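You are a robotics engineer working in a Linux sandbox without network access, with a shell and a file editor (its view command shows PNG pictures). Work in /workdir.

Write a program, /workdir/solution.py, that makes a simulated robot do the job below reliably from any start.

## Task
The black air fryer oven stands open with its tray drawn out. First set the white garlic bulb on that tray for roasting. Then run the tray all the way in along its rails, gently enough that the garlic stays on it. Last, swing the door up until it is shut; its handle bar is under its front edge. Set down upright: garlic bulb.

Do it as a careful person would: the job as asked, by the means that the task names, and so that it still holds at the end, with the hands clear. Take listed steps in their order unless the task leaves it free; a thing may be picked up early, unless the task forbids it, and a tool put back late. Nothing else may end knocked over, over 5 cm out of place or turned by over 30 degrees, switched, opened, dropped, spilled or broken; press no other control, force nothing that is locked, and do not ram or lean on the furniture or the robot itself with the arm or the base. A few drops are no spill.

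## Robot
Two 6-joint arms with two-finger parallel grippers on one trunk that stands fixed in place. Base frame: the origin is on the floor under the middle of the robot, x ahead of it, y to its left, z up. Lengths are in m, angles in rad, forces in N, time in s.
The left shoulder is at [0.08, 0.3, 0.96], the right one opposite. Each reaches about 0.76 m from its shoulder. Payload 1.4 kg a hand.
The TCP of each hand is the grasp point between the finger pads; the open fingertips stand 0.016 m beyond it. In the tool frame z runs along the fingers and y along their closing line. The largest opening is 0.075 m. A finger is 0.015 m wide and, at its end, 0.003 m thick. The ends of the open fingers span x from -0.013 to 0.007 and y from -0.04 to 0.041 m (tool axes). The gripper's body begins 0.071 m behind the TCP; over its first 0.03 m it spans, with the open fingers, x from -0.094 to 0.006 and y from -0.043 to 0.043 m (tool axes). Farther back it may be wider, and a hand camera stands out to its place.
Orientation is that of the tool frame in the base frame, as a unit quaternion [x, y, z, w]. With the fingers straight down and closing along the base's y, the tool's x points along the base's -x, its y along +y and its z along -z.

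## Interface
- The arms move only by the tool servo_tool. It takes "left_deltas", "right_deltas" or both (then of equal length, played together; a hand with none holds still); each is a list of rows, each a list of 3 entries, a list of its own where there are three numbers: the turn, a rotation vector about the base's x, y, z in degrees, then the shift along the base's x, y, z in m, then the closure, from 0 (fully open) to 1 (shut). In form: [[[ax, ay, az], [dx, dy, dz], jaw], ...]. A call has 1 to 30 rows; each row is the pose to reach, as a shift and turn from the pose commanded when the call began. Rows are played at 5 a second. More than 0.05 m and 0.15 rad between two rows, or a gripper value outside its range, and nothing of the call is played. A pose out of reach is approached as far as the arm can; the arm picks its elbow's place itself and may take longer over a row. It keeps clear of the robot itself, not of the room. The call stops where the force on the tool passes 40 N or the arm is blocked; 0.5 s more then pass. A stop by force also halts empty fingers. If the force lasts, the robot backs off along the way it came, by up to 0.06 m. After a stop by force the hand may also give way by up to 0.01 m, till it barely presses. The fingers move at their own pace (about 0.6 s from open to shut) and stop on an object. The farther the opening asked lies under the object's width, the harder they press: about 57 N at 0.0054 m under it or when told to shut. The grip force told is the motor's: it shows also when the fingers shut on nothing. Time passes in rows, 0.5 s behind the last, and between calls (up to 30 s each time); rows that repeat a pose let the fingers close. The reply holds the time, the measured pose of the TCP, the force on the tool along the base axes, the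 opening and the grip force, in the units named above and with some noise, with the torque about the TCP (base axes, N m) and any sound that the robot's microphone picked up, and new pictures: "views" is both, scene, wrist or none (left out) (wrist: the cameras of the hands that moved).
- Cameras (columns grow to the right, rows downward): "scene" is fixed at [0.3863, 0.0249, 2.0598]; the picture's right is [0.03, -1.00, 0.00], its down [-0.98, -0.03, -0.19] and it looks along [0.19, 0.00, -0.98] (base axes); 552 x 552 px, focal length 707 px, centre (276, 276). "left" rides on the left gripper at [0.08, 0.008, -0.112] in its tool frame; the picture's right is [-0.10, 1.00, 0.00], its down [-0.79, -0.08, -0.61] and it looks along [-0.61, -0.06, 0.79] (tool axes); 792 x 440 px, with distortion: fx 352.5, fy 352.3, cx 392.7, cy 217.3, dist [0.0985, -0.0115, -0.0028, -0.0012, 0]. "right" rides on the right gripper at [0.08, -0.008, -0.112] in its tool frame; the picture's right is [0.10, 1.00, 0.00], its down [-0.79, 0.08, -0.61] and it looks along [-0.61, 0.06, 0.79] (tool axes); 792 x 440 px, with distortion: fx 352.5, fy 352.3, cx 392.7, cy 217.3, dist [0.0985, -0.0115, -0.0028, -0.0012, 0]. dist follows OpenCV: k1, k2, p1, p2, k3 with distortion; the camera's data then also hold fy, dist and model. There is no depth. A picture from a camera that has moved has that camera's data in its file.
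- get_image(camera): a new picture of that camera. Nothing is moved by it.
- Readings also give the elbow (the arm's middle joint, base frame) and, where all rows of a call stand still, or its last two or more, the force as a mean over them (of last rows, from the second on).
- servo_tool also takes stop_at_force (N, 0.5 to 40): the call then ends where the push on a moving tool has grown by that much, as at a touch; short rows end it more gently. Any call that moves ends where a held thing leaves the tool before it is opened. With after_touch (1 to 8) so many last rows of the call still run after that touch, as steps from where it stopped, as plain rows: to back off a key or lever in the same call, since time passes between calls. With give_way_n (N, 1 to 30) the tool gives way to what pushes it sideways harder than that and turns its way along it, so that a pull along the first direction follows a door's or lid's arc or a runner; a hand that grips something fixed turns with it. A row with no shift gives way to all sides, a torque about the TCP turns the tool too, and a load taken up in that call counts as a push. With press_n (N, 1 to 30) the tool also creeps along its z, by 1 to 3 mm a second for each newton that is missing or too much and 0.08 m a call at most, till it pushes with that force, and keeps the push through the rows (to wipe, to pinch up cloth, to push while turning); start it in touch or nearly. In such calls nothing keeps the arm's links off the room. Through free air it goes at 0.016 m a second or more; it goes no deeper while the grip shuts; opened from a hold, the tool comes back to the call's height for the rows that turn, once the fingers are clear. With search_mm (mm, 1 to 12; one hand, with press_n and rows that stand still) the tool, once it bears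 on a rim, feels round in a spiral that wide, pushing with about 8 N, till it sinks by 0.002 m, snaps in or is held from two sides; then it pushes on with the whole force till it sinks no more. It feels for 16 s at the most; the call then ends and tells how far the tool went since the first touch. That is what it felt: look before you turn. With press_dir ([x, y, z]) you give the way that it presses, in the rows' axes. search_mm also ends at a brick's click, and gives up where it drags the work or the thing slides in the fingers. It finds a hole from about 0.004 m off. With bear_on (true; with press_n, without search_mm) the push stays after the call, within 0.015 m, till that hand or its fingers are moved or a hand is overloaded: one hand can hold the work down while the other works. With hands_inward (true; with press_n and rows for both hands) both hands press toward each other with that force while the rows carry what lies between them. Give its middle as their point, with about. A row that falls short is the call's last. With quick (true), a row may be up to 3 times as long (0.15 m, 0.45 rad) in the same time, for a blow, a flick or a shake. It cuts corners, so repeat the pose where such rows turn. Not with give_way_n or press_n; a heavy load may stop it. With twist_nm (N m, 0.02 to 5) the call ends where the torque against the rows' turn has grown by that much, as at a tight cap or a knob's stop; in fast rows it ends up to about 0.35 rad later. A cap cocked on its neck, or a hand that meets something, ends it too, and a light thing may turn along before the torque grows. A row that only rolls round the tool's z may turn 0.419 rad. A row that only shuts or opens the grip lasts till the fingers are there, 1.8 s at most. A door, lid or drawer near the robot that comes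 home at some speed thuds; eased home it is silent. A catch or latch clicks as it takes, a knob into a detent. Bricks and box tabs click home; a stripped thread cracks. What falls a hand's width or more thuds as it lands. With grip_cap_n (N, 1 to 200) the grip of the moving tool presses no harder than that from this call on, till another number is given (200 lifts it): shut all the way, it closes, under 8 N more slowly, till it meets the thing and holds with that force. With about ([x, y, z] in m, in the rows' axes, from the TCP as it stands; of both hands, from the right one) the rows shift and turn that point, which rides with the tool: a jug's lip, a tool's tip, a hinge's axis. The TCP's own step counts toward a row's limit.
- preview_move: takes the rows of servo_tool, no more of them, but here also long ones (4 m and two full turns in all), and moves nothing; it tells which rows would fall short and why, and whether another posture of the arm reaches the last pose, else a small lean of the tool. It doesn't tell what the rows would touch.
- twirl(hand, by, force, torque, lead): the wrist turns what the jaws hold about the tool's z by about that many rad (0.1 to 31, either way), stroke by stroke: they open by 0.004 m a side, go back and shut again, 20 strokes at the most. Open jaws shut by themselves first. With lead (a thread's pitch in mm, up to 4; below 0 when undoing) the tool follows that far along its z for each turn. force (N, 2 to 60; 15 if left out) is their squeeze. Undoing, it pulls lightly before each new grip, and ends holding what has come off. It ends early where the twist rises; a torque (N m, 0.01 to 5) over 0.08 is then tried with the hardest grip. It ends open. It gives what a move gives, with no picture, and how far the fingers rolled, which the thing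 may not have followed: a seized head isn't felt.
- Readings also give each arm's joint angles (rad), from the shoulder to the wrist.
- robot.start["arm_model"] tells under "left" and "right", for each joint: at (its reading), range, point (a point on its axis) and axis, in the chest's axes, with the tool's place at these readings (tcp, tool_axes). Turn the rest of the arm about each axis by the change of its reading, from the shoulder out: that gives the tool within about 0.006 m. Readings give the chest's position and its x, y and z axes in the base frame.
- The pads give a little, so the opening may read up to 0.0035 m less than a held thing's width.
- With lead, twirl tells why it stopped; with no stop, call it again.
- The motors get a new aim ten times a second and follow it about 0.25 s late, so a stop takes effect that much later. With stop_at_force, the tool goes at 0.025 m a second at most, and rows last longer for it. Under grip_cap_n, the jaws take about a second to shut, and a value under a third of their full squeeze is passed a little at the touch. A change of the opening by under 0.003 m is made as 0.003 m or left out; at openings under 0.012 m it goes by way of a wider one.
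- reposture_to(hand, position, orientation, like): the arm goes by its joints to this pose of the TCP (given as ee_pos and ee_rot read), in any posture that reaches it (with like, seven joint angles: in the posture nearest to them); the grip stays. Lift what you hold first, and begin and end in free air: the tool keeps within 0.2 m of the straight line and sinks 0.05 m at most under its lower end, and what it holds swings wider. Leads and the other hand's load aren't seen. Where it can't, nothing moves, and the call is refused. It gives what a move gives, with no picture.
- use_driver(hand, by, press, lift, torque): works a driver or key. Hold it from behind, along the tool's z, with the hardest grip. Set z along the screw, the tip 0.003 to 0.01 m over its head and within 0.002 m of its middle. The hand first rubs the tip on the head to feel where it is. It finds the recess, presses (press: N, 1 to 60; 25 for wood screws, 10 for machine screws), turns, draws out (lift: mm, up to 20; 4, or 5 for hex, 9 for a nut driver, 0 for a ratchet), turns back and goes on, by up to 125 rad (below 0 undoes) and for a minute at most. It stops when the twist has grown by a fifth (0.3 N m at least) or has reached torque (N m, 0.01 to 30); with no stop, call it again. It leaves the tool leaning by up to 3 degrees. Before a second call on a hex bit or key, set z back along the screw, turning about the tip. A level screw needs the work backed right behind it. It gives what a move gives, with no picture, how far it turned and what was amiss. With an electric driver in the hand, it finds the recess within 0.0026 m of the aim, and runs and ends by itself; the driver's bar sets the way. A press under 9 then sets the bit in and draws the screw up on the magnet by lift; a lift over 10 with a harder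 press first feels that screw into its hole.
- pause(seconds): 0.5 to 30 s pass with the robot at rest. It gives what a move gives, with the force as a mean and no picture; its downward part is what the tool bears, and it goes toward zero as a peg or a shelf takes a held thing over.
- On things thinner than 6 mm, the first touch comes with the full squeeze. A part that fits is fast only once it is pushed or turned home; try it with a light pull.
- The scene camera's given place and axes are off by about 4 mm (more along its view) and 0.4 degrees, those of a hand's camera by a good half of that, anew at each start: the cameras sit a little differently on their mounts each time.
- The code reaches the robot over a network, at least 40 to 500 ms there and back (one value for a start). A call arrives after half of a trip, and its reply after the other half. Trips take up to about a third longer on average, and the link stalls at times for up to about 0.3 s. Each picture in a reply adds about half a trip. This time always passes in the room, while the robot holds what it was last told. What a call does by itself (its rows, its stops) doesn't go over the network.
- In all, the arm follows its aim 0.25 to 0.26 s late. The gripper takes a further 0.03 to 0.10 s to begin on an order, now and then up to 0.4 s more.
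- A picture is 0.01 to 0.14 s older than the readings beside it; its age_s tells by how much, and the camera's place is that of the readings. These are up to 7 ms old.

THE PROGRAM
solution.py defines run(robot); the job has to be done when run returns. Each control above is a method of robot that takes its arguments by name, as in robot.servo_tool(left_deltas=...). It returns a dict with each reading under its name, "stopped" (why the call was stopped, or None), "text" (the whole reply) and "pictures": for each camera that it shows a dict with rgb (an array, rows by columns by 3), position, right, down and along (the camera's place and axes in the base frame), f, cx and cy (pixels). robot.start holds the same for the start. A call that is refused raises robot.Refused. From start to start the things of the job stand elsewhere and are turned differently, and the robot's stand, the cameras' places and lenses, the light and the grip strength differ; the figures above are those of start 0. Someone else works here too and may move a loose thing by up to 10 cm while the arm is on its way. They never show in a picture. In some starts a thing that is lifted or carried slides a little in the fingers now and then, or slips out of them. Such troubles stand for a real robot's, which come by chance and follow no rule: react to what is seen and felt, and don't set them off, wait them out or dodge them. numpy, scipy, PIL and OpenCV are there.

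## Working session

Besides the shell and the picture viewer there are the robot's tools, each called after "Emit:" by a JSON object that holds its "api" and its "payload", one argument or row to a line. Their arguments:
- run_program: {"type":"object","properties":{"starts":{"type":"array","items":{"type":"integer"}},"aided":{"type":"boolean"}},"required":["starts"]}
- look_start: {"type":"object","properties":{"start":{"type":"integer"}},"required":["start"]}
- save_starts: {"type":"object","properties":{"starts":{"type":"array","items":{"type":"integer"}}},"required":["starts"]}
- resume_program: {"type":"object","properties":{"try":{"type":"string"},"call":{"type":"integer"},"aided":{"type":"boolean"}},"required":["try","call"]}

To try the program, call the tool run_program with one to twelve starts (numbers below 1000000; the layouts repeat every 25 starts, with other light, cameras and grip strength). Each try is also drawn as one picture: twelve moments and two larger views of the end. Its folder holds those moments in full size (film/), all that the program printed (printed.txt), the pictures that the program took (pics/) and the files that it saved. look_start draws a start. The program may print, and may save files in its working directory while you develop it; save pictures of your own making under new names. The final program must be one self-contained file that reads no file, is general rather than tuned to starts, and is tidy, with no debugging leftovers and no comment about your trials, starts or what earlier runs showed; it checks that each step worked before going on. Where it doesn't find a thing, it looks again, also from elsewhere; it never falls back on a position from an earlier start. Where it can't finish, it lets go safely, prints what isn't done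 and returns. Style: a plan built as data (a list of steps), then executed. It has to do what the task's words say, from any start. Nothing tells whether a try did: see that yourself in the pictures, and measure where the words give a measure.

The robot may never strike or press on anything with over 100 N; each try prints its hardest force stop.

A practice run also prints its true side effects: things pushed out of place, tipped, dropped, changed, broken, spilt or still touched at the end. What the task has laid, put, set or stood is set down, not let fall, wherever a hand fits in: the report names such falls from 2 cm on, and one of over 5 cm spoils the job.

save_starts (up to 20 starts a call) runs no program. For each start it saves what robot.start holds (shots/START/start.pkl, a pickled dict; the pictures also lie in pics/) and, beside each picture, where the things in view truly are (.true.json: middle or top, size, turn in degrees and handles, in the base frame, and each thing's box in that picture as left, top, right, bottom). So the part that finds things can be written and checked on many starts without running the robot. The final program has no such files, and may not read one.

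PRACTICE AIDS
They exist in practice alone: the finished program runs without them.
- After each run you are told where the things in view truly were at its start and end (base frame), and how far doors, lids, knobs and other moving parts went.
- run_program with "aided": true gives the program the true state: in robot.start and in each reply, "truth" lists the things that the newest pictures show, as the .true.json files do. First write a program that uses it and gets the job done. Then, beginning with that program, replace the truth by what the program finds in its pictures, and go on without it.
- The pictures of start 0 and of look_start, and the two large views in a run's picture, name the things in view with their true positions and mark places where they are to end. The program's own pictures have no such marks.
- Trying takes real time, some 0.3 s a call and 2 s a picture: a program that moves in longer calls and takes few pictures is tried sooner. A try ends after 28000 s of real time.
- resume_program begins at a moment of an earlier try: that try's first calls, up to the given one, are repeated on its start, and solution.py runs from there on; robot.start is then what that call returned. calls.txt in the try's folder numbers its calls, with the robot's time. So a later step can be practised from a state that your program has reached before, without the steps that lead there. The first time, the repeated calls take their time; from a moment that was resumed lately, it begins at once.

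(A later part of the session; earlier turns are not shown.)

```bash
cd /workdir/runs; for f in $(ls 03[2-9]*/notes.txt 04*/notes.txt 2>/dev/null | head -60); do if grep -q "\] bar" $f; then echo "== $f"; grep -m1 -B3 -A4 "\] in " $f | cut -c1-150; fi; done | head -150
```

```text
== 032_start54/notes.txt
    c96 l t226.8 n1 d[ 4.6  0.7 -4.3] j0.72 -> [489.6 160.  943.2] F[-3.9, 0.3, 1.7] w0.0226 g0.0  
    c97 l t227.7 n1 d[ 2.3 -0.5  4.4] j0.72 -> [492.9 159.4 947.4] F[-3.5, 0.1, -0.5] w0.0226 g0.0  
    c98 l t228.9 n3 d[  0.   0. -14.] j0.72 -> [496.3 158.7 941.1] F[-0.3, -1.0, 3.0] w0.0226 g0.0  
[98] in [-263.4   -6.    -0.7] [-1.6  0.9 -6.5]
    c99 l t230.4 n4 d[23.4  0.2  0. ] j0.72 -> [517.2 158.7 940.9] F[-5.7, 1.0, 0.5] w0.0226 g0.2  
[99] in [-242.4   -6.3   -1.3] [ 0.8  1.1 -6.3]
    c100 l t231.3 n1 d[3. 0. 0.] j0.72 -> [519.8 158.7 940.8] F[-4.7, 1.1, 0.9] w0.0226 g0.1  
[100] in [-239.8   -6.4   -1.4] [ 1.2  1.1 -6.2]
== 032_start57/notes.txt
    c165 l t331.3 n1 d[ 5.1  1.5 -5.3] j0.72 -> [487.4 112.4 954.1] F[-5.3, 1.0, 2.4] w0.021 g0.1  
    c166 l t332.1 n1 d[ 2.1 -1.3  4.4] j0.72 -> [490.6 111.2 959.4] F[-2.9, 0.5, -1.4] w0.021 g0.0  
    c167 l t333.2 n3 d[  0.   0. -14.] j0.72 -> [493.6 109.8 951. ] F[-0.8, -0.7, 3.1] w0.021 g0.0  
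[167] in [-263.6   -6.5   -2. ] [-0.5  0.9 -5.3]
    c168 l t334.6 n4 d[23.6  0.   0. ] j0.72 -> [516.7 110.6 950.5] F[-5.0, 0.5, 1.3] w0.021 g0.1  
[168] in [-240.4   -5.6   -3.2] [ 0.   0.1 -4.8]
    c169 l t335.4 n1 d[3. 0. 0.] j0.72 -> [518.5 110.7 950.7] F[-3.1, 1.7, 0.8] w0.021 g0.1  
[169] in [-238.6   -5.5   -3.1] [ 1.2 -0.  -5. ]
== 032_start58/notes.txt
    c199 l t446.4 n5 d[ 21.1  -5.9 -40.4] j0.72 -> [494.8 161.5 941.1] F[-1.9, 0.6, 1.9] w0.0199 g0.0  
    c200 l t447.5 n1 d[ 4.  -0.4 -7.1] j0.72 -> [497.4 160.8 931.4] F[-1.7, 0.0, 1.3] w0.0199 g0.0  
    c201 l t449.1 n3 d[  0.   0. -14.] j0.72 -> [500.6 159.6 926. ] F[-0.1, 0.0, 3.0] w0.0199 g0.0  
[201] in [-266.    -6.6   -1.7] [-0.9  0.6 -7.1]
    c202 l t450.9 n5 d[26.  0.  0.] j0.72 -> [524.4 158.7 926. ] F[-4.8, 1.3, 1.2] w0.0199 g0.1  
[202] in [-242.1   -7.8   -1.7] [ 1.3  1.5 -7.1]
    c203 l t451.9 n1 d[3. 0. 0.] j0.72 -> [528.4 159.1 926. ] F[-4.2, 1.2, 2.5] w0.0199 g0.1  
[203] in [-238.1   -7.4   -1.7] [ 0.3  1.1 -7.1]
== 032_start61/notes.txt
    c195 l t444.2 n5 d[ 22.3  -0.5 -41.3] j0.72 -> [448.2 114.1 941.7] F[-1.1, -1.0, 4.2] w0.0207 g0.1  
    c196 l t445.2 n1 d[ 4.2  2.4 -7.2] j0.72 -> [452.9 117.  935.1] F[-1.7, -0.1, 3.2] w0.0207 g0.1  
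    c197 l t446.6 n3 d[  0.   0. -14.] j0.72 -> [456.5 116.1 928.3] F[-0.9, -1.0, 4.0] w0.0205 g0.1  
[197] in [-263.5   -5.7   -0.2] [-2.7  2.9 -9.6]
    c198 l t448.2 n4 d[23.5  0.2  0. ] j0.72 -> [476.8 115.1 928.2] F[-6.1, 1.1, 2.3] w0.0205 g0.0  
[198] in [-243.1   -7.    -0.5] [ 0.5  4.1 -9.5]
    c199 l t449.2 n1 d[3. 0. 0.] j0.72 -> [478.9 115.4 928.4] F[-4.7, 2.2, 2.2] w0.0205 g0.0  
[199] in [-241.    -6.7   -0.3] [ 1.4  3.9 -9.7]
== 033_start70/notes.txt
    c65 l t151.3 n1 d[ 2.3 -0.   3. ] j0.72 -> [502.  161.4 933.2] F[-2.7, -1.1, -0.3] w0.021 g0.0  
    c66 l t152.4 n1 d[-2.3  1.1 -3.8] j0.72 -> [502.8 162.2 932.9] F[0.0, -1.0, 2.8] w0.021 g0.1  
    c67 l t153.8 n3 d[  0.   0. -14.] j0.72 -> [503.4 162.1 922.8] F[-1.9, -0.1, 3.3] w0.021 g0.1  
[67] in [-264.1   -5.5   -0.4] [-2.   0.1 -8.3]
    c68 l t155.7 n5 d[24.1 -0.2  0. ] j0.72 -> [524.5 161.7 922.5] F[-4.7, 0.8, 1.3] w0.021 g0.2  
[68] in [-242.9   -5.9   -0.6] [ 1.   0.3 -8. ]
    c69 l t156.8 n1 d[ 3. -0.  0.] j0.72 -> [527.1 161.6 922.7] F[-5.7, 0.4, 2.8] w0.021 g0.0  
[69] in [-240.2   -6.1   -0.3] [ 1.4  0.3 -8.2]
== 033_start71/notes.txt
    c89 l t182.1 n5 d[ 17.3  -2.1 -42.1] j0.72 -> [492.8  65.  951.6] F[-0.9, -0.4, 2.7] w0.0211 g0.1  
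    c90 l t183.0 n1 d[ 3.2 -0.7 -8.4] j0.72 -> [495.4  64.  941.7] F[-1.1, -0.5, 3.7] w0.0211 g0.0  
    c91 l t184.3 n3 d[  0.   0. -14.] j0.72 -> [497.4  62.4 936.2] F[-1.8, -0.4, 4.8] w0.0209 g0.1  
[91] in [-266.3   -7.2   -0.9] [ -3.1   1.6 -12.2]
    c92 l t186.0 n5 d[26.3  0.   0. ] j0.72 -> [520.3  60.9 936.4] F[-5.6, 2.4, 2.6] w0.0209 g0.1  
[92] in [-243.3   -9.6   -0.9] [  0.3   3.1 -12.4]
    c93 l t186.9 n1 d[3. 0. 0.] j0.72 -> [523.6  61.2 936.5] F[-4.7, 1.9, 2.6] w0.0209 g0.0  
[93] in [-240.    -9.3   -0.8] [ -0.    2.8 -12.5]
== 033_start72/notes.txt
    c92 l t179.6 n5 d[ 21.4  -0.1 -42.1] j0.72 -> [495.4 164.  943.9] F[1.2, -1.1, 0.6] w0.021 g0.1  
    c93 l t180.5 n1 d[ 3.9  0.5 -5.3] j0.72 -> [497.6 164.  937.6] F[-1.9, -0.4, 5.2] w0.021 g0.1  
    c94 l t181.8 n3 d[  0.   0. -14.] j0.72 -> [501.6 163.3 930.2] F[-1.3, -1.4, 3.6] w0.021 g0.1  
[94] in [-265.6   -6.2   -2.5] [-1.3  0.7 -7.1]
    c95 l t183.5 n5 d[25.5  0.2  0. ] j0.72 -> [525.2 162.6 930.1] F[-5.6, 0.9, 1.5] w0.021 g0.0  
[95] in [-241.9   -7.1   -2.6] [ 0.6  1.6 -7. ]
    c96 l t184.4 n1 d[3. 0. 0.] j0.72 -> [527.6 162.3 930.1] F[-3.8, 1.2, 0.9] w0.021 g0.0  
[96] in [-239.4   -7.5   -2.6] [ 1.2  1.9 -7. ]
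== 033_start73/notes.txt
    c125 l t258.8 n5 d[ 19.8  -3.3 -44.1] j0.72 -> [496.6 163.6 941.1] F[-0.9, -1.4, 2.7] w0.0204 g0.0  
    c126 l t259.6 n1 d[ 3.4  0.7 -6.5] j0.72 -> [499.8 164.5 934.2] F[-1.7, -0.8, 1.8] w0.0204 g0.0  
    c127 l t260.8 n3 d[  0.   0. -14.] j0.72 -> [502.8 163.7 928.7] F[-1.0, -0.2, 3.1] w0.0204 g0.0  
[127] in [-264.9   -5.8    0.1] [ -4.8   1.5 -12. ]
    c128 l t262.4 n5 d[24.9 -0.2  0. ] j0.72 -> [525.1 162.5 928.8] F[-4.9, 0.9, 3.4] w0.0204 g0.0  
[128] in [-242.5   -7.     0.2] [ -2.2   2.5 -12.1]
    c129 l t263.1 n1 d[ 3. -0.  0.] j0.72 -> [528.2 162.8 928.6] F[-5.3, 0.6, 2.5] w0.0204 g0.1  
[129] in [-239.4   -6.7   -0.1] [ -2.3   2.2 -11.9]
== 033_start74/notes.txt
    c92 l t171.6 n5 d[ 25.9  -3.4 -39.9] j0.72 -> [498.5 116.  928.3] F[-4.1, 1.5, 0.5] w0.0212 g0.1  
    c93 l t172.3 n1 d[ 6.6 -1.1 -2.2] j0.72 -> [504.7 115.2 926.7] F[-2.8, 0.6, 1.6] w0.0212 g0.1  
    c94 l t173.5 n3 d[  0.   0. -14.] j0.72 -> [509.5 112.5 921.2] F[-1.0, -0.4, 3.1] w0.0212 g0.0  
[94] in [-263.4   -7.5    1.6] [-1.4  1.5 -6.3]
    c95 l t174.9 n4 d[23.3  0.   0. ] j0.72 -> [530.7 112.8 921. ] F[-5.6, 1.3, 1.4] w0.0212 g0.0  
[95] in [-242.1   -7.3    1.7] [ 0.8  1.2 -6.1]
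    c96 l t175.7 n1 d[3. 0. 0.] j0.72 -> [533.4 112.2 921.1] F[-4.4, 0.6, 1.2] w0.0212 g0.0  
[96] in [-239.4   -7.9    1.8] [ 1.1  1.8 -6.2]
== 033_start75/notes.txt
    c88 l t175.4 n5 d[ 22.1  -4.1 -40.9] j0.72 -> [481.8 159.2 954.4] F[-2.3, -0.9, 1.7] w0.0212 g0.0  
    c89 l t176.3 n1 d[ 5.5  0.6 -1.1] j0.72 -> [487.5 159.9 952.2] F[-5.6, 2.3, 1.8] w0.0212 g0.0  
    c90 l t177.5 n3 d[  0.   0. -14.] j0.72 -> [490.7 158.7 945.6] F[-0.5, -1.5, 2.9] w0.0212 g0.1  
[90] in [-264.4   -6.2   -2.2] [-1.   0.9 -4.7]
    c91 l t179.2 n5 d[24.3 -0.2  0. ] j0.72 -> [512.  159.  945.7] F[-8.5, 1.1, 3.5] w0.0211 g0.0  
[91] in [-242.9   -6.2   -2.7] [ 2.1  0.4 -4.8]
    c92 l t180.1 n1 d[ 3. -0.  0.] j0.72 -> [515.1 159.2 945.7] F[-3.0, 1.2, 1.3] w0.0212 g0.1  
[92] in [-239.8   -5.9   -2.7] [ 2.   0.2 -4.8]
== 033_start76/notes.txt
    c108 l t214.2 n5 d[ 18.8  -2.1 -40.9] j0.72 -> [490.6 160.6 950.8] F[-1.8, 0.6, 3.8] w0.0209 g0.1  
    c109 l t215.0 n1 d[ 4.3  0.6 -6. ] j0.72 -> [493.7 161.9 942.9] F[-2.4, 1.0, 2.7] w0.0209 g0.1  
    c110 l t216.2 n3 d[  0.   0. -14.] j0.72 -> [497.7 160.7 936.1] F[-1.2, 0.0, 3.6] w0.0209 g0.0  
[110] in [-264.9   -5.6   -2.9] [-2.2  1.4 -8.1]
    c111 l t217.8 n5 d[24.9  0.   0. ] j0.72 -> [520.2 161.1 935.5] F[-6.9, 0.9, 2.1] w0.0209 g0.1  
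[111] in [-242.2   -5.3   -3.6] [ 0.2  1.  -7.5]
    c112 l t218.6 n1 d[3. 0. 0.] j0.72 -> [523.3 161.4 935.8] F[-5.3, 0.3, 2.6] w0.0209 g0.0  
[112] in [-239.1   -5.    -3.4] [ 0.1  0.7 -7.8]
== 033_start77/notes.txt
    c90 l t191.2 n5 d[ 23.3  -3.  -39. ] j0.72 -> [484.8 109.  946. ] F[-2.6, -0.4, 1.7] w0.021 g0.1  
    c91 l t192.2 n1 d[ 6.1 -1.1 -0.1] j0.72 -> [490.3 108.4 945.3] F[-4.7, 1.3, -0.1] w0.021 g0.0  
    c92 l t193.6 n3 d[  0.   0. -14.] j0.72 -> [494.3 106.5 937.8] F[-1.6, -1.2, 2.3] w0.021 g0.1  
[92] in [-264.4   -6.6   -2.4] [-1.7  1.3 -5.2]
    c93 l t195.3 n5 d[24.4  0.   0. ] j0.72 -> [516.1 107.3 937.6] F[-6.1, 1.2, 1.5] w0.021 g0.0  
[93] in [-242.6   -6.3   -3.1] [ 0.9  0.5 -5. ]
    c94 l t196.4 n1 d[3. 0. 0.] j0.72 -> [519.3 107.4 937.8] F[-4.2, 1.4, 1.2] w0.021 g0.1  
[94] in [-239.4   -6.2   -2.9] [ 0.7  0.4 -5.2]
== 033_start78/notes.txt
    c92 l t172.7 n5 d[ 19.6  -3.1 -39.3] j0.72 -> [485.9 108.9 963.3] F[-1.4, -0.3, 4.1] w0.0209 g0.1  
    c93 l t173.5 n1 d[ 4.3  0.7 -8.1] j0.72 -> [489.5 109.3 953. ] F[-0.8, -0.6, 1.2] w0.0209 g0.1  
    c94 l t174.7 n3 d[  0.   0. -14.] j0.72 -> [492.5 108.  946. ] F[-2.2, -0.9, 3.1] w0.0209 g0.1  
[94] in [-265.3   -6.9   -3.7] [-1.8  2.6 -9.6]
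    c95 l t176.3 n5 d[25.2 -0.2  0. ] j0.72 -> [515.1 108.2 946. ] F[-5.6, 1.3, 1.2] w0.0209 g0.1  
[95] in [-242.6   -6.7   -4.2] [ 0.8  2.1 -9.6]
    c96 l t177.1 n1 d[ 3. -0.  0.] j0.72 -> [517.6 108.  945.9] F[-5.3, 0.5, 2.5] w0.0209 g0.1  
[96] in [-240.1   -6.9   -4.4] [ 1.3  2.3 -9.5]
== 033_start79/notes.txt
    c152 l t364.5 n1 d[ 4.2  0.7 -3.5] j0.72 -> [487.2 158.  944.4] F[-3.4, -0.4, 1.3] w0.02 g0.0  
    c153 l t365.5 n1 d[ 2.7 -1.   4.4] j0.72 -> [491.7 156.6 950.9] F[-2.8, 0.9, -1.0] w0.02 g0.0  
    c154 l t366.9 n3 d[  0.   0. -14.] j0.72 -> [494.2 155.9 942.4] F[-0.2, -0.4, 1.9] w0.02 g0.1  
[154] in [-263.7   -6.2   -0.7] [-2.2  1.2 -3.5]
    c155 l t368.4 n4 d[23.6  0.   0. ] j0.72 -> [515.5 156.4 941. ] F[-4.1, -0.1, 0.3] w0.02 g0.2  
[155] in [-242.3   -5.8   -2.5] [ 0.1  0.7 -2.1]
    c156 l t369.4 n1 d[3. 0. 0.] j0.72 -> [518.5 156.7 940.7] F[-3.9, -0.1, 0.1] w0.02 g0.1  
[156] in [-239.3   -5.6   -2.8] [ 0.1  0.4 -1.8]
== 033_start80/notes.txt
    c280 l t598.3 n5 d[ 26.4  -6.5 -41.7] j0.72 -> [485.9 165.7 950.5] F[-4.3, 0.4, 1.5] w0.0211 g0.0  
    c281 l t599.1 n1 d[ 7.3 -1.7 -1.7] j0.72 -> [493.4 163.8 949.8] F[-4.4, 0.4, 0.4] w0.0211 g0.0  
    c282 l t600.4 n3 d[  0.   0. -14.] j0.72 -> [497.5 162.6 942.4] F[0.1, -0.1, 3.7] w0.0211 g0.0  
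[282] in [-263.3   -6.5   -0.8] [-0.8 -0.3 -5.6]
    c283 l t601.9 n4 d[23.3  0.   0. ] j0.72 -> [519.2 161.7 942. ] F[-4.3, -0.3, 1.3] w0.0211 g0.0  
[283] in [-241.5   -7.4   -1.6] [ 0.8  0.6 -5.2]
    c284 l t602.7 n1 d[3. 0. 0.] j0.72 -> [521.5 162.  942.2] F[-3.8, 0.9, 0.2] w0.0211 g0.1  
[284] in [-239.2   -7.1   -1.4] [ 1.5  0.3 -5.4]
== 033_start81/notes.txt
    c109 l t226.4 n5 d[ 18.5  -3.5 -43.1] j0.72 -> [495.2 112.2 939.6] F[-0.6, -0.8, 3.2] w0.0198 g0.1  
    c110 l t227.3 n1 d[ 4.2  0.4 -5.7] j0.72 -> [498.  112.9 932.2] F[-4.5, -0.6, 2.1] w0.0198 g0.1  
    c111 l t228.6 n3 d[  0.   0. -14.] j0.72 -> [501.4 111.7 926.4] F[-0.2, -0.6, 4.1] w0.0198 g0.0  
[111] in [-265.8   -6.    -1.2] [-2.2  1.4 -9.6]
    c112 l t230.3 n5 d[25.8 -0.2  0. ] j0.72 -> [524.7 110.9 926.1] F[-6.3, 2.5, 1.5] w0.0198 g0.1  
[112] in [-242.4   -6.9   -1.4] [ 0.3  2.  -9.3]
    c113 l t231.2 n1 d[ 3. -0.  0.] j0.72 -> [526.8 110.5 926.3] F[-5.4, 1.4, 2.2] w0.0198 g0.0  
[113] in [-240.3   -7.3   -1.3] [ 1.2  2.4 -9.5]
== 034_start54/notes.txt
    c88 l t188.1 n1 d[ 3.8 -0.4 -5.7] j0.72 -> [489.9 159.9 943.4] F[-2.3, -0.7, 1.1] w0.02 g0.0  
    c89 l t189.0 n1 d[2.2 0.1 4. ] j0.72 -> [491.8 160.2 945.1] F[-3.1, -0.3, -1.3] w0.02 g0.0  
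    c90 l t190.2 n3 d[  0.   0. -14.] j0.72 -> [495.4 158.8 939.8] F[-0.9, -0.8, 3.0] w0.02 g0.1  
[90] in [-264.5   -6.3   -1.7] [-1.7  0.9 -7.4]
    c91 l t191.9 n5 d[24.5  0.2  0. ] j0.72 -> [517.2 158.7 939.5] F[-5.6, 0.2, 1.4] w0.02 g0.1  
```

```bash
cd /workdir; cat > solution.py <<'EOF'
import numpy as np
def run(robot):
    s = robot.start
    p0 = np.array(s["left_ee_pos"])
    for i in range(13):
        r = robot.servo_tool(left_deltas=[[[0, 0, 0], [0.002, 0, 0], 0.72]], views="wrist" if i in (0, 5, 8, 12) else "none")
        print(i, ((np.array(r["left_ee_pos"]) - p0) * 1000).round(1), r["left_wrist_force"], r["left_moment"], r["left_gripper_width"], r["stopped"])
EOF
```

```text
(no output)
```

Emit:
{"api": "resume_program", "payload": {
  "try": "056_start94",
  "call": 97
}}

```text
start 94: the program ran to its end; ended at 181 s after 13 calls; force stops 0; side effects: none; picture: runs/059_start94/film.png
truly, at the start (base frame, m): garlic bulb middle [0.745, -0.131, 0.943], turned -63.0 degrees; air fryer oven tray top [0.745, 0.17, 0.993], turned -90.0 degrees; air fryer oven tray middle [0.745, 0.17, 0.993], slid to 0.17 (shut 0.0, open 0.17); air fryer oven door middle [0.642, 0.17, 0.948], turned to 81.8 degrees (shut 0.0, open 88.0); fruit tartlet middle [0.53, 0.4, 0.933]; hulled strawberry middle [0.625, -0.198, 0.932], turned -180.0 degrees; snack tray middle [0.585, 0.43, 0.925], turned -176.0 degrees; fruit tartlet middle [0.55, 0.5, 0.933]; fruit tartlet middle [0.6, 0.43, 0.933]; fruit tartlet middle [0.63, 0.351, 0.932]; fruit tartlet middle [0.63, 0.51, 0.933]; can drawer middle [0.744, -0.11, 0.746], slid to 0.0 (shut 0.0, open 0.432)
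truly, at the end (base frame, m): garlic bulb middle [0.864, 0.17, 1.023], turned -49.0 degrees; air fryer oven tray middle [0.915, 0.17, 0.993], slid to 0.0 (shut 0.0, open 0.17); air fryer oven door middle [0.642, 0.17, 0.948], turned to 81.9 degrees (shut 0.0, open 88.0); fruit tartlet middle [0.63, 0.351, 0.932]; fruit tartlet middle [0.53, 0.4, 0.933]; snack tray middle [0.585, 0.43, 0.925], turned -176.0 degrees; fruit tartlet middle [0.6, 0.43, 0.933]; hulled strawberry middle [0.625, -0.198, 0.932], turned -180.0 degrees; fruit tartlet middle [0.55, 0.5, 0.933]; fruit tartlet middle [0.63, 0.51, 0.933]; utensil top drawer middle [0.744, 0.427, 0.743], slid to 0.0 (shut 0.0, open 0.432); can drawer middle [0.744, -0.11, 0.746], slid to 0.0 (shut 0.0, open 0.432); air fryer oven dial middle [0.769, 0.26, 1.245], turned to 0.0 degrees (shut 0.0, open 270.0)
truly, parts that move: air fryer oven tray slides from 0 (shut) to 170 (open) mm: 170 at the start, 0 to 170 on the way, 0 at the end; air fryer oven door turns from 0 (shut) to 88 (open) degrees: 81.8 at the start, 81.8 to 81.9 on the way, 81.9 at the end; can drawer slides from 0 (shut) to 432 (open) mm: 0 at the start, 0 to 0 on the way, 0 at the end; utensil top drawer slides from 0 (shut) to 432 (open) mm: 0 at the start, 0 to 0 on the way, 0 at the end; air fryer oven dial turns from 0 (shut) to 270 (open) degrees: 0 at the start, 0 to 0 on the way, 0 at the end
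0 [ 0.3  0.  -0.1] [-4.1, 0.9, 3.1] [0.04, 0.15, 0.02] 0.0226 None
1 [ 1.3 -0.4 -0.1] [-5.2, 0.2, 4.4] [0.04, 0.12, 0.03] 0.0226 None
2 [ 3.7 -0.5 -0.3] [-7.4, 2.0, 4.3] [0.05, 0.13, -0.05] 0.0224 None
3 [ 5.9 -0.6  0. ] [-5.7, 0.6, 2.9] [0.03, 0.02, 0.03] 0.0226 None
4 [ 7.5 -0.4  0. ] [-6.0, 0.3, 2.6] [-0.02, -0.04, 0.02] 0.0226 None
5 [10.  -0.7  0. ] [-5.3, 0.5, 3.0] [0.0, 0.06, 0.01] 0.0226 None
6 [11.9 -1.1 -0.3] [-5.1, 1.3, 3.3] [0.02, 0.02, 0.04] 0.0226 None
7 [14.2 -1.  -0.3] [-4.8, 1.1, 1.4] [-0.05, -0.08, 0.02] 0.0226 None
8 [16.2 -1.8  0. ] [-4.5, 1.4, 1.4] [-0.05, -0.12, 0.08] 0.0226 None
9 [18.7 -1.6  0. ] [-5.8, 1.0, 1.7] [0.03, 0.05, 0.04] 0.0226 None
10 [20.4 -1.7 -0.1] [-4.0, 1.2, 2.0] [-0.04, -0.02, 0.03] 0.0226 None
11 [22.2 -1.  -0.4] [-5.4, 0.7, 1.8] [-0.06, -0.06, 0.02] 0.0226 None
12 [24.1 -1.1 -0.1] [-6.0, 0.7, 2.9] [-0.04, 0.01, 0.04] 0.0226 None
```

```bash
cd /workdir; cp dev/final_v2.py solution.py; md5sum solution.py; ls runs | tail -2
```

```text
678634bf06d984150c528e376faacf65  solution.py
058_start94
059_start94
```

```bash
cd /workdir; cat > solution.py <<'EOF'
import numpy as np
def run(robot):
    s = robot.start
    p0 = np.array(s["left_ee_pos"])
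    state = dict(aim=p0 + [-0.001, 0.001, -0.008], r=s)
    def to(goal, n, **k):
        d = goal - state["aim"]
        r = robot.servo_tool(left_deltas=[[[0, 0, 0], (d * (i + 1) / n).tolist(), 0.72] for i in range(n)], **k)
        state["aim"] = np.array(r["left_ee_pos"]) if r["stopped"] else goal
        state["r"] = r
        return r
    for n, down in ((5, 0.008), (5, 0.012), (10, 0.008), (5, 0.004)):
        out = []
        for rep in range(10):
            r = to(p0 + [0.023 + 0.0003 * (rep % 3), 0, -down], n)
            out.append(f"{(r['left_ee_pos'][0]-p0[0])*1000:.0f}/{r['left_wrist_force'][0]:.0f}/{r['left_wrist_force'][2]:.0f}" + (" STOP " + r["stopped"][11:80] if r["stopped"] else ""))
            to(p0 + [-0.003, 0, 0.001], 3)
            to(p0 + [-0.003, 0, 0.012], 2)
            to(p0 + [-0.001 - 0.0004 * rep, 0.001, -down], 3)
        print(n, down, out)
EOF
```

```text
(no output)
```

Emit:
{"api": "resume_program", "payload": {
  "try": "056_start94",
  "call": 97
}}

```text
start 94: the program ran to its end; ended at 379 s after 160 calls; force stops 1, the hardest at 40 N; side effects: none; picture: runs/060_start94/film.png
truly, at the start (base frame, m): garlic bulb middle [0.745, -0.131, 0.943], turned -63.0 degrees; air fryer oven tray top [0.745, 0.17, 0.993], turned -90.0 degrees; air fryer oven tray middle [0.745, 0.17, 0.993], slid to 0.17 (shut 0.0, open 0.17); air fryer oven door middle [0.642, 0.17, 0.948], turned to 81.8 degrees (shut 0.0, open 88.0); fruit tartlet middle [0.53, 0.4, 0.933]; hulled strawberry middle [0.625, -0.198, 0.932], turned -180.0 degrees; snack tray middle [0.585, 0.43, 0.925], turned -176.0 degrees; fruit tartlet middle [0.55, 0.5, 0.933]; fruit tartlet middle [0.6, 0.43, 0.933]; fruit tartlet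 middle [0.63, 0.351, 0.932]; fruit tartlet middle [0.63, 0.51, 0.933]; can drawer middle [0.744, -0.11, 0.746], slid to 0.0 (shut 0.0, open 0.432)
truly, at the end (base frame, m): garlic bulb middle [0.864, 0.17, 1.023], turned -49.0 degrees; air fryer oven tray middle [0.915, 0.17, 0.993], slid to 0.0 (shut 0.0, open 0.17); air fryer oven door middle [0.642, 0.17, 0.948], turned to 81.8 degrees (shut 0.0, open 88.0); fruit tartlet middle [0.63, 0.351, 0.932]; fruit tartlet middle [0.53, 0.4, 0.933]; snack tray middle [0.585, 0.43, 0.925], turned -176.0 degrees; fruit tartlet middle [0.6, 0.43, 0.933]; hulled strawberry middle [0.625, -0.198, 0.932], turned -180.0 degrees; fruit tartlet middle [0.55, 0.5, 0.933]; fruit tartlet middle [0.63, 0.51, 0.933]; utensil top drawer middle [0.744, 0.427, 0.743], slid to 0.0 (shut 0.0, open 0.432); can drawer middle [0.744, -0.11, 0.746], slid to 0.0 (shut 0.0, open 0.432); air fryer oven dial middle [0.769, 0.26, 1.245], turned to 0.0 degrees (shut 0.0, open 270.0)
truly, parts that move: air fryer oven tray slides from 0 (shut) to 170 (open) mm: 170 at the start, 0 to 170 on the way, 0 at the end; air fryer oven door turns from 0 (shut) to 88 (open) degrees: 81.8 at the start, 81.8 to 81.9 on the way, 81.8 at the end; can drawer slides from 0 (shut) to 432 (open) mm: 0 at the start, 0 to 0 on the way, 0 at the end; utensil top drawer slides from 0 (shut) to 432 (open) mm: 0 at the start, 0 to 0 on the way, 0 at the end; air fryer oven dial turns from 0 (shut) to 270 (open) degrees: 0 at the start, 0 to 0 on the way, 0 at the end
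5 0.008 ['11/0/-0 STOP row 5 (left hand): the force on the tool passed its limit at 40 N (th', '24/-6/2', '23/-5/2', '22/-6/2', '22/-5/2', '23/-4/2', '23/-8/2', '23/-5/2', '21/-6/3', '22/-6/2']
5 0.012 ['24/-7/4', '24/-8/3', '25/-7/3', '23/-6/2', '23/-9/3', '23/-6/2', '23/-7/3', '23/-6/2', '24/-5/2', '24/-6/2']
10 0.008 ['23/-5/2', '22/-7/2', '22/-7/2', '22/-8/3', '23/-5/2', '23/-5/2', '22/-6/3', '23/-6/2', '23/-5/2', '22/-6/2']
5 0.004 ['21/-7/1', '22/-6/1', '22/-5/2', '21/-4/1', '22/-5/1', '22/-7/1', '22/-4/1', '22/-4/0', '22/-5/1', '21/-5/2']
```

```bash
cd /workdir; cp solution.py dev/probe_slide.py; cp dev/final_v2.py solution.py; md5sum solution.py
```

```text
678634bf06d984150c528e376faacf65  solution.py
```

```bash
cd /workdir; cat > solution.py <<'EOF'
import numpy as np
def run(robot):
    s = robot.start
    p0 = np.array(s["left_ee_pos"])
    d = np.array([0.024, -0.001, 0])
    r = robot.servo_tool(left_deltas=[[[0, 0, 0], (d * (i + 1) / 5).tolist(), 0.72] for i in range(5)], stop_at_force=12, views="both")
    print(((np.array(r["left_ee_pos"]) - p0) * 1000).round(1), r["left_wrist_force"], r["stopped"], r["time"] - s["time"])
EOF
```

```text
(no output)
```

Emit:
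{"api": "resume_program", "payload": {
  "try": "056_start94",
  "call": 97
}}

```text
start 94: the program ran to its end; ended at 171 s after 1 calls; force stops 0; side effects: none; picture: runs/061_start94/film.png
truly, at the start (base frame, m): garlic bulb middle [0.745, -0.131, 0.943], turned -63.0 degrees; air fryer oven tray top [0.745, 0.17, 0.993], turned -90.0 degrees; air fryer oven tray middle [0.745, 0.17, 0.993], slid to 0.17 (shut 0.0, open 0.17); air fryer oven door middle [0.642, 0.17, 0.948], turned to 81.8 degrees (shut 0.0, open 88.0); fruit tartlet middle [0.53, 0.4, 0.933]; hulled strawberry middle [0.625, -0.198, 0.932], turned -180.0 degrees; snack tray middle [0.585, 0.43, 0.925], turned -176.0 degrees; fruit tartlet middle [0.55, 0.5, 0.933]; fruit tartlet middle [0.6, 0.43, 0.933]; fruit tartlet middle [0.63, 0.351, 0.932]; fruit tartlet middle [0.63, 0.51, 0.933]; can drawer middle [0.744, -0.11, 0.746], slid to 0.0 (shut 0.0, open 0.432)
truly, at the end (base frame, m): garlic bulb middle [0.864, 0.17, 1.023], turned -49.0 degrees; air fryer oven tray middle [0.915, 0.17, 0.993], slid to 0.0 (shut 0.0, open 0.17); air fryer oven door middle [0.642, 0.17, 0.948], turned to 81.9 degrees (shut 0.0, open 88.0); fruit tartlet middle [0.63, 0.351, 0.932]; fruit tartlet middle [0.53, 0.4, 0.933]; snack tray middle [0.585, 0.43, 0.925], turned -176.0 degrees; fruit tartlet middle [0.6, 0.43, 0.933]; hulled strawberry middle [0.625, -0.198, 0.932], turned -180.0 degrees; fruit tartlet middle [0.55, 0.5, 0.933]; fruit tartlet middle [0.63, 0.51, 0.933]; utensil top drawer middle [0.744, 0.427, 0.743], slid to 0.0 (shut 0.0, open 0.432); can drawer middle [0.744, -0.11, 0.746], slid to 0.0 (shut 0.0, open 0.432); air fryer oven dial middle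 [0.769, 0.26, 1.245], turned to 0.0 degrees (shut 0.0, open 270.0)
truly, parts that move: air fryer oven tray slides from 0 (shut) to 170 (open) mm: 170 at the start, 0 to 170 on the way, 0 at the end; air fryer oven door turns from 0 (shut) to 88 (open) degrees: 81.8 at the start, 81.8 to 81.9 on the way, 81.9 at the end; can drawer slides from 0 (shut) to 432 (open) mm: 0 at the start, 0 to 0 on the way, 0 at the end; utensil top drawer slides from 0 (shut) to 432 (open) mm: 0 at the start, 0 to 0 on the way, 0 at the end; air fryer oven dial turns from 0 (shut) to 270 (open) degrees: 0 at the start, 0 to 0 on the way, 0 at the end
[ 3.6 -0.3  0.3] [2.4, 0.1, -1.3] stopped in row 3 (left hand): the force on the tool changed by as much as was asked; the commanded pose now lies on the row's line, as far along as the tool got 1.1000000000000227
```

```bash
cd /workdir; cp dev/final_v2.py solution.py; md5sum solution.py; ls runs/061_start94/pics
```

```text
678634bf06d984150c528e376faacf65  solution.py
125_left.json
125_left.png
125_scene.json
125_scene.png
```

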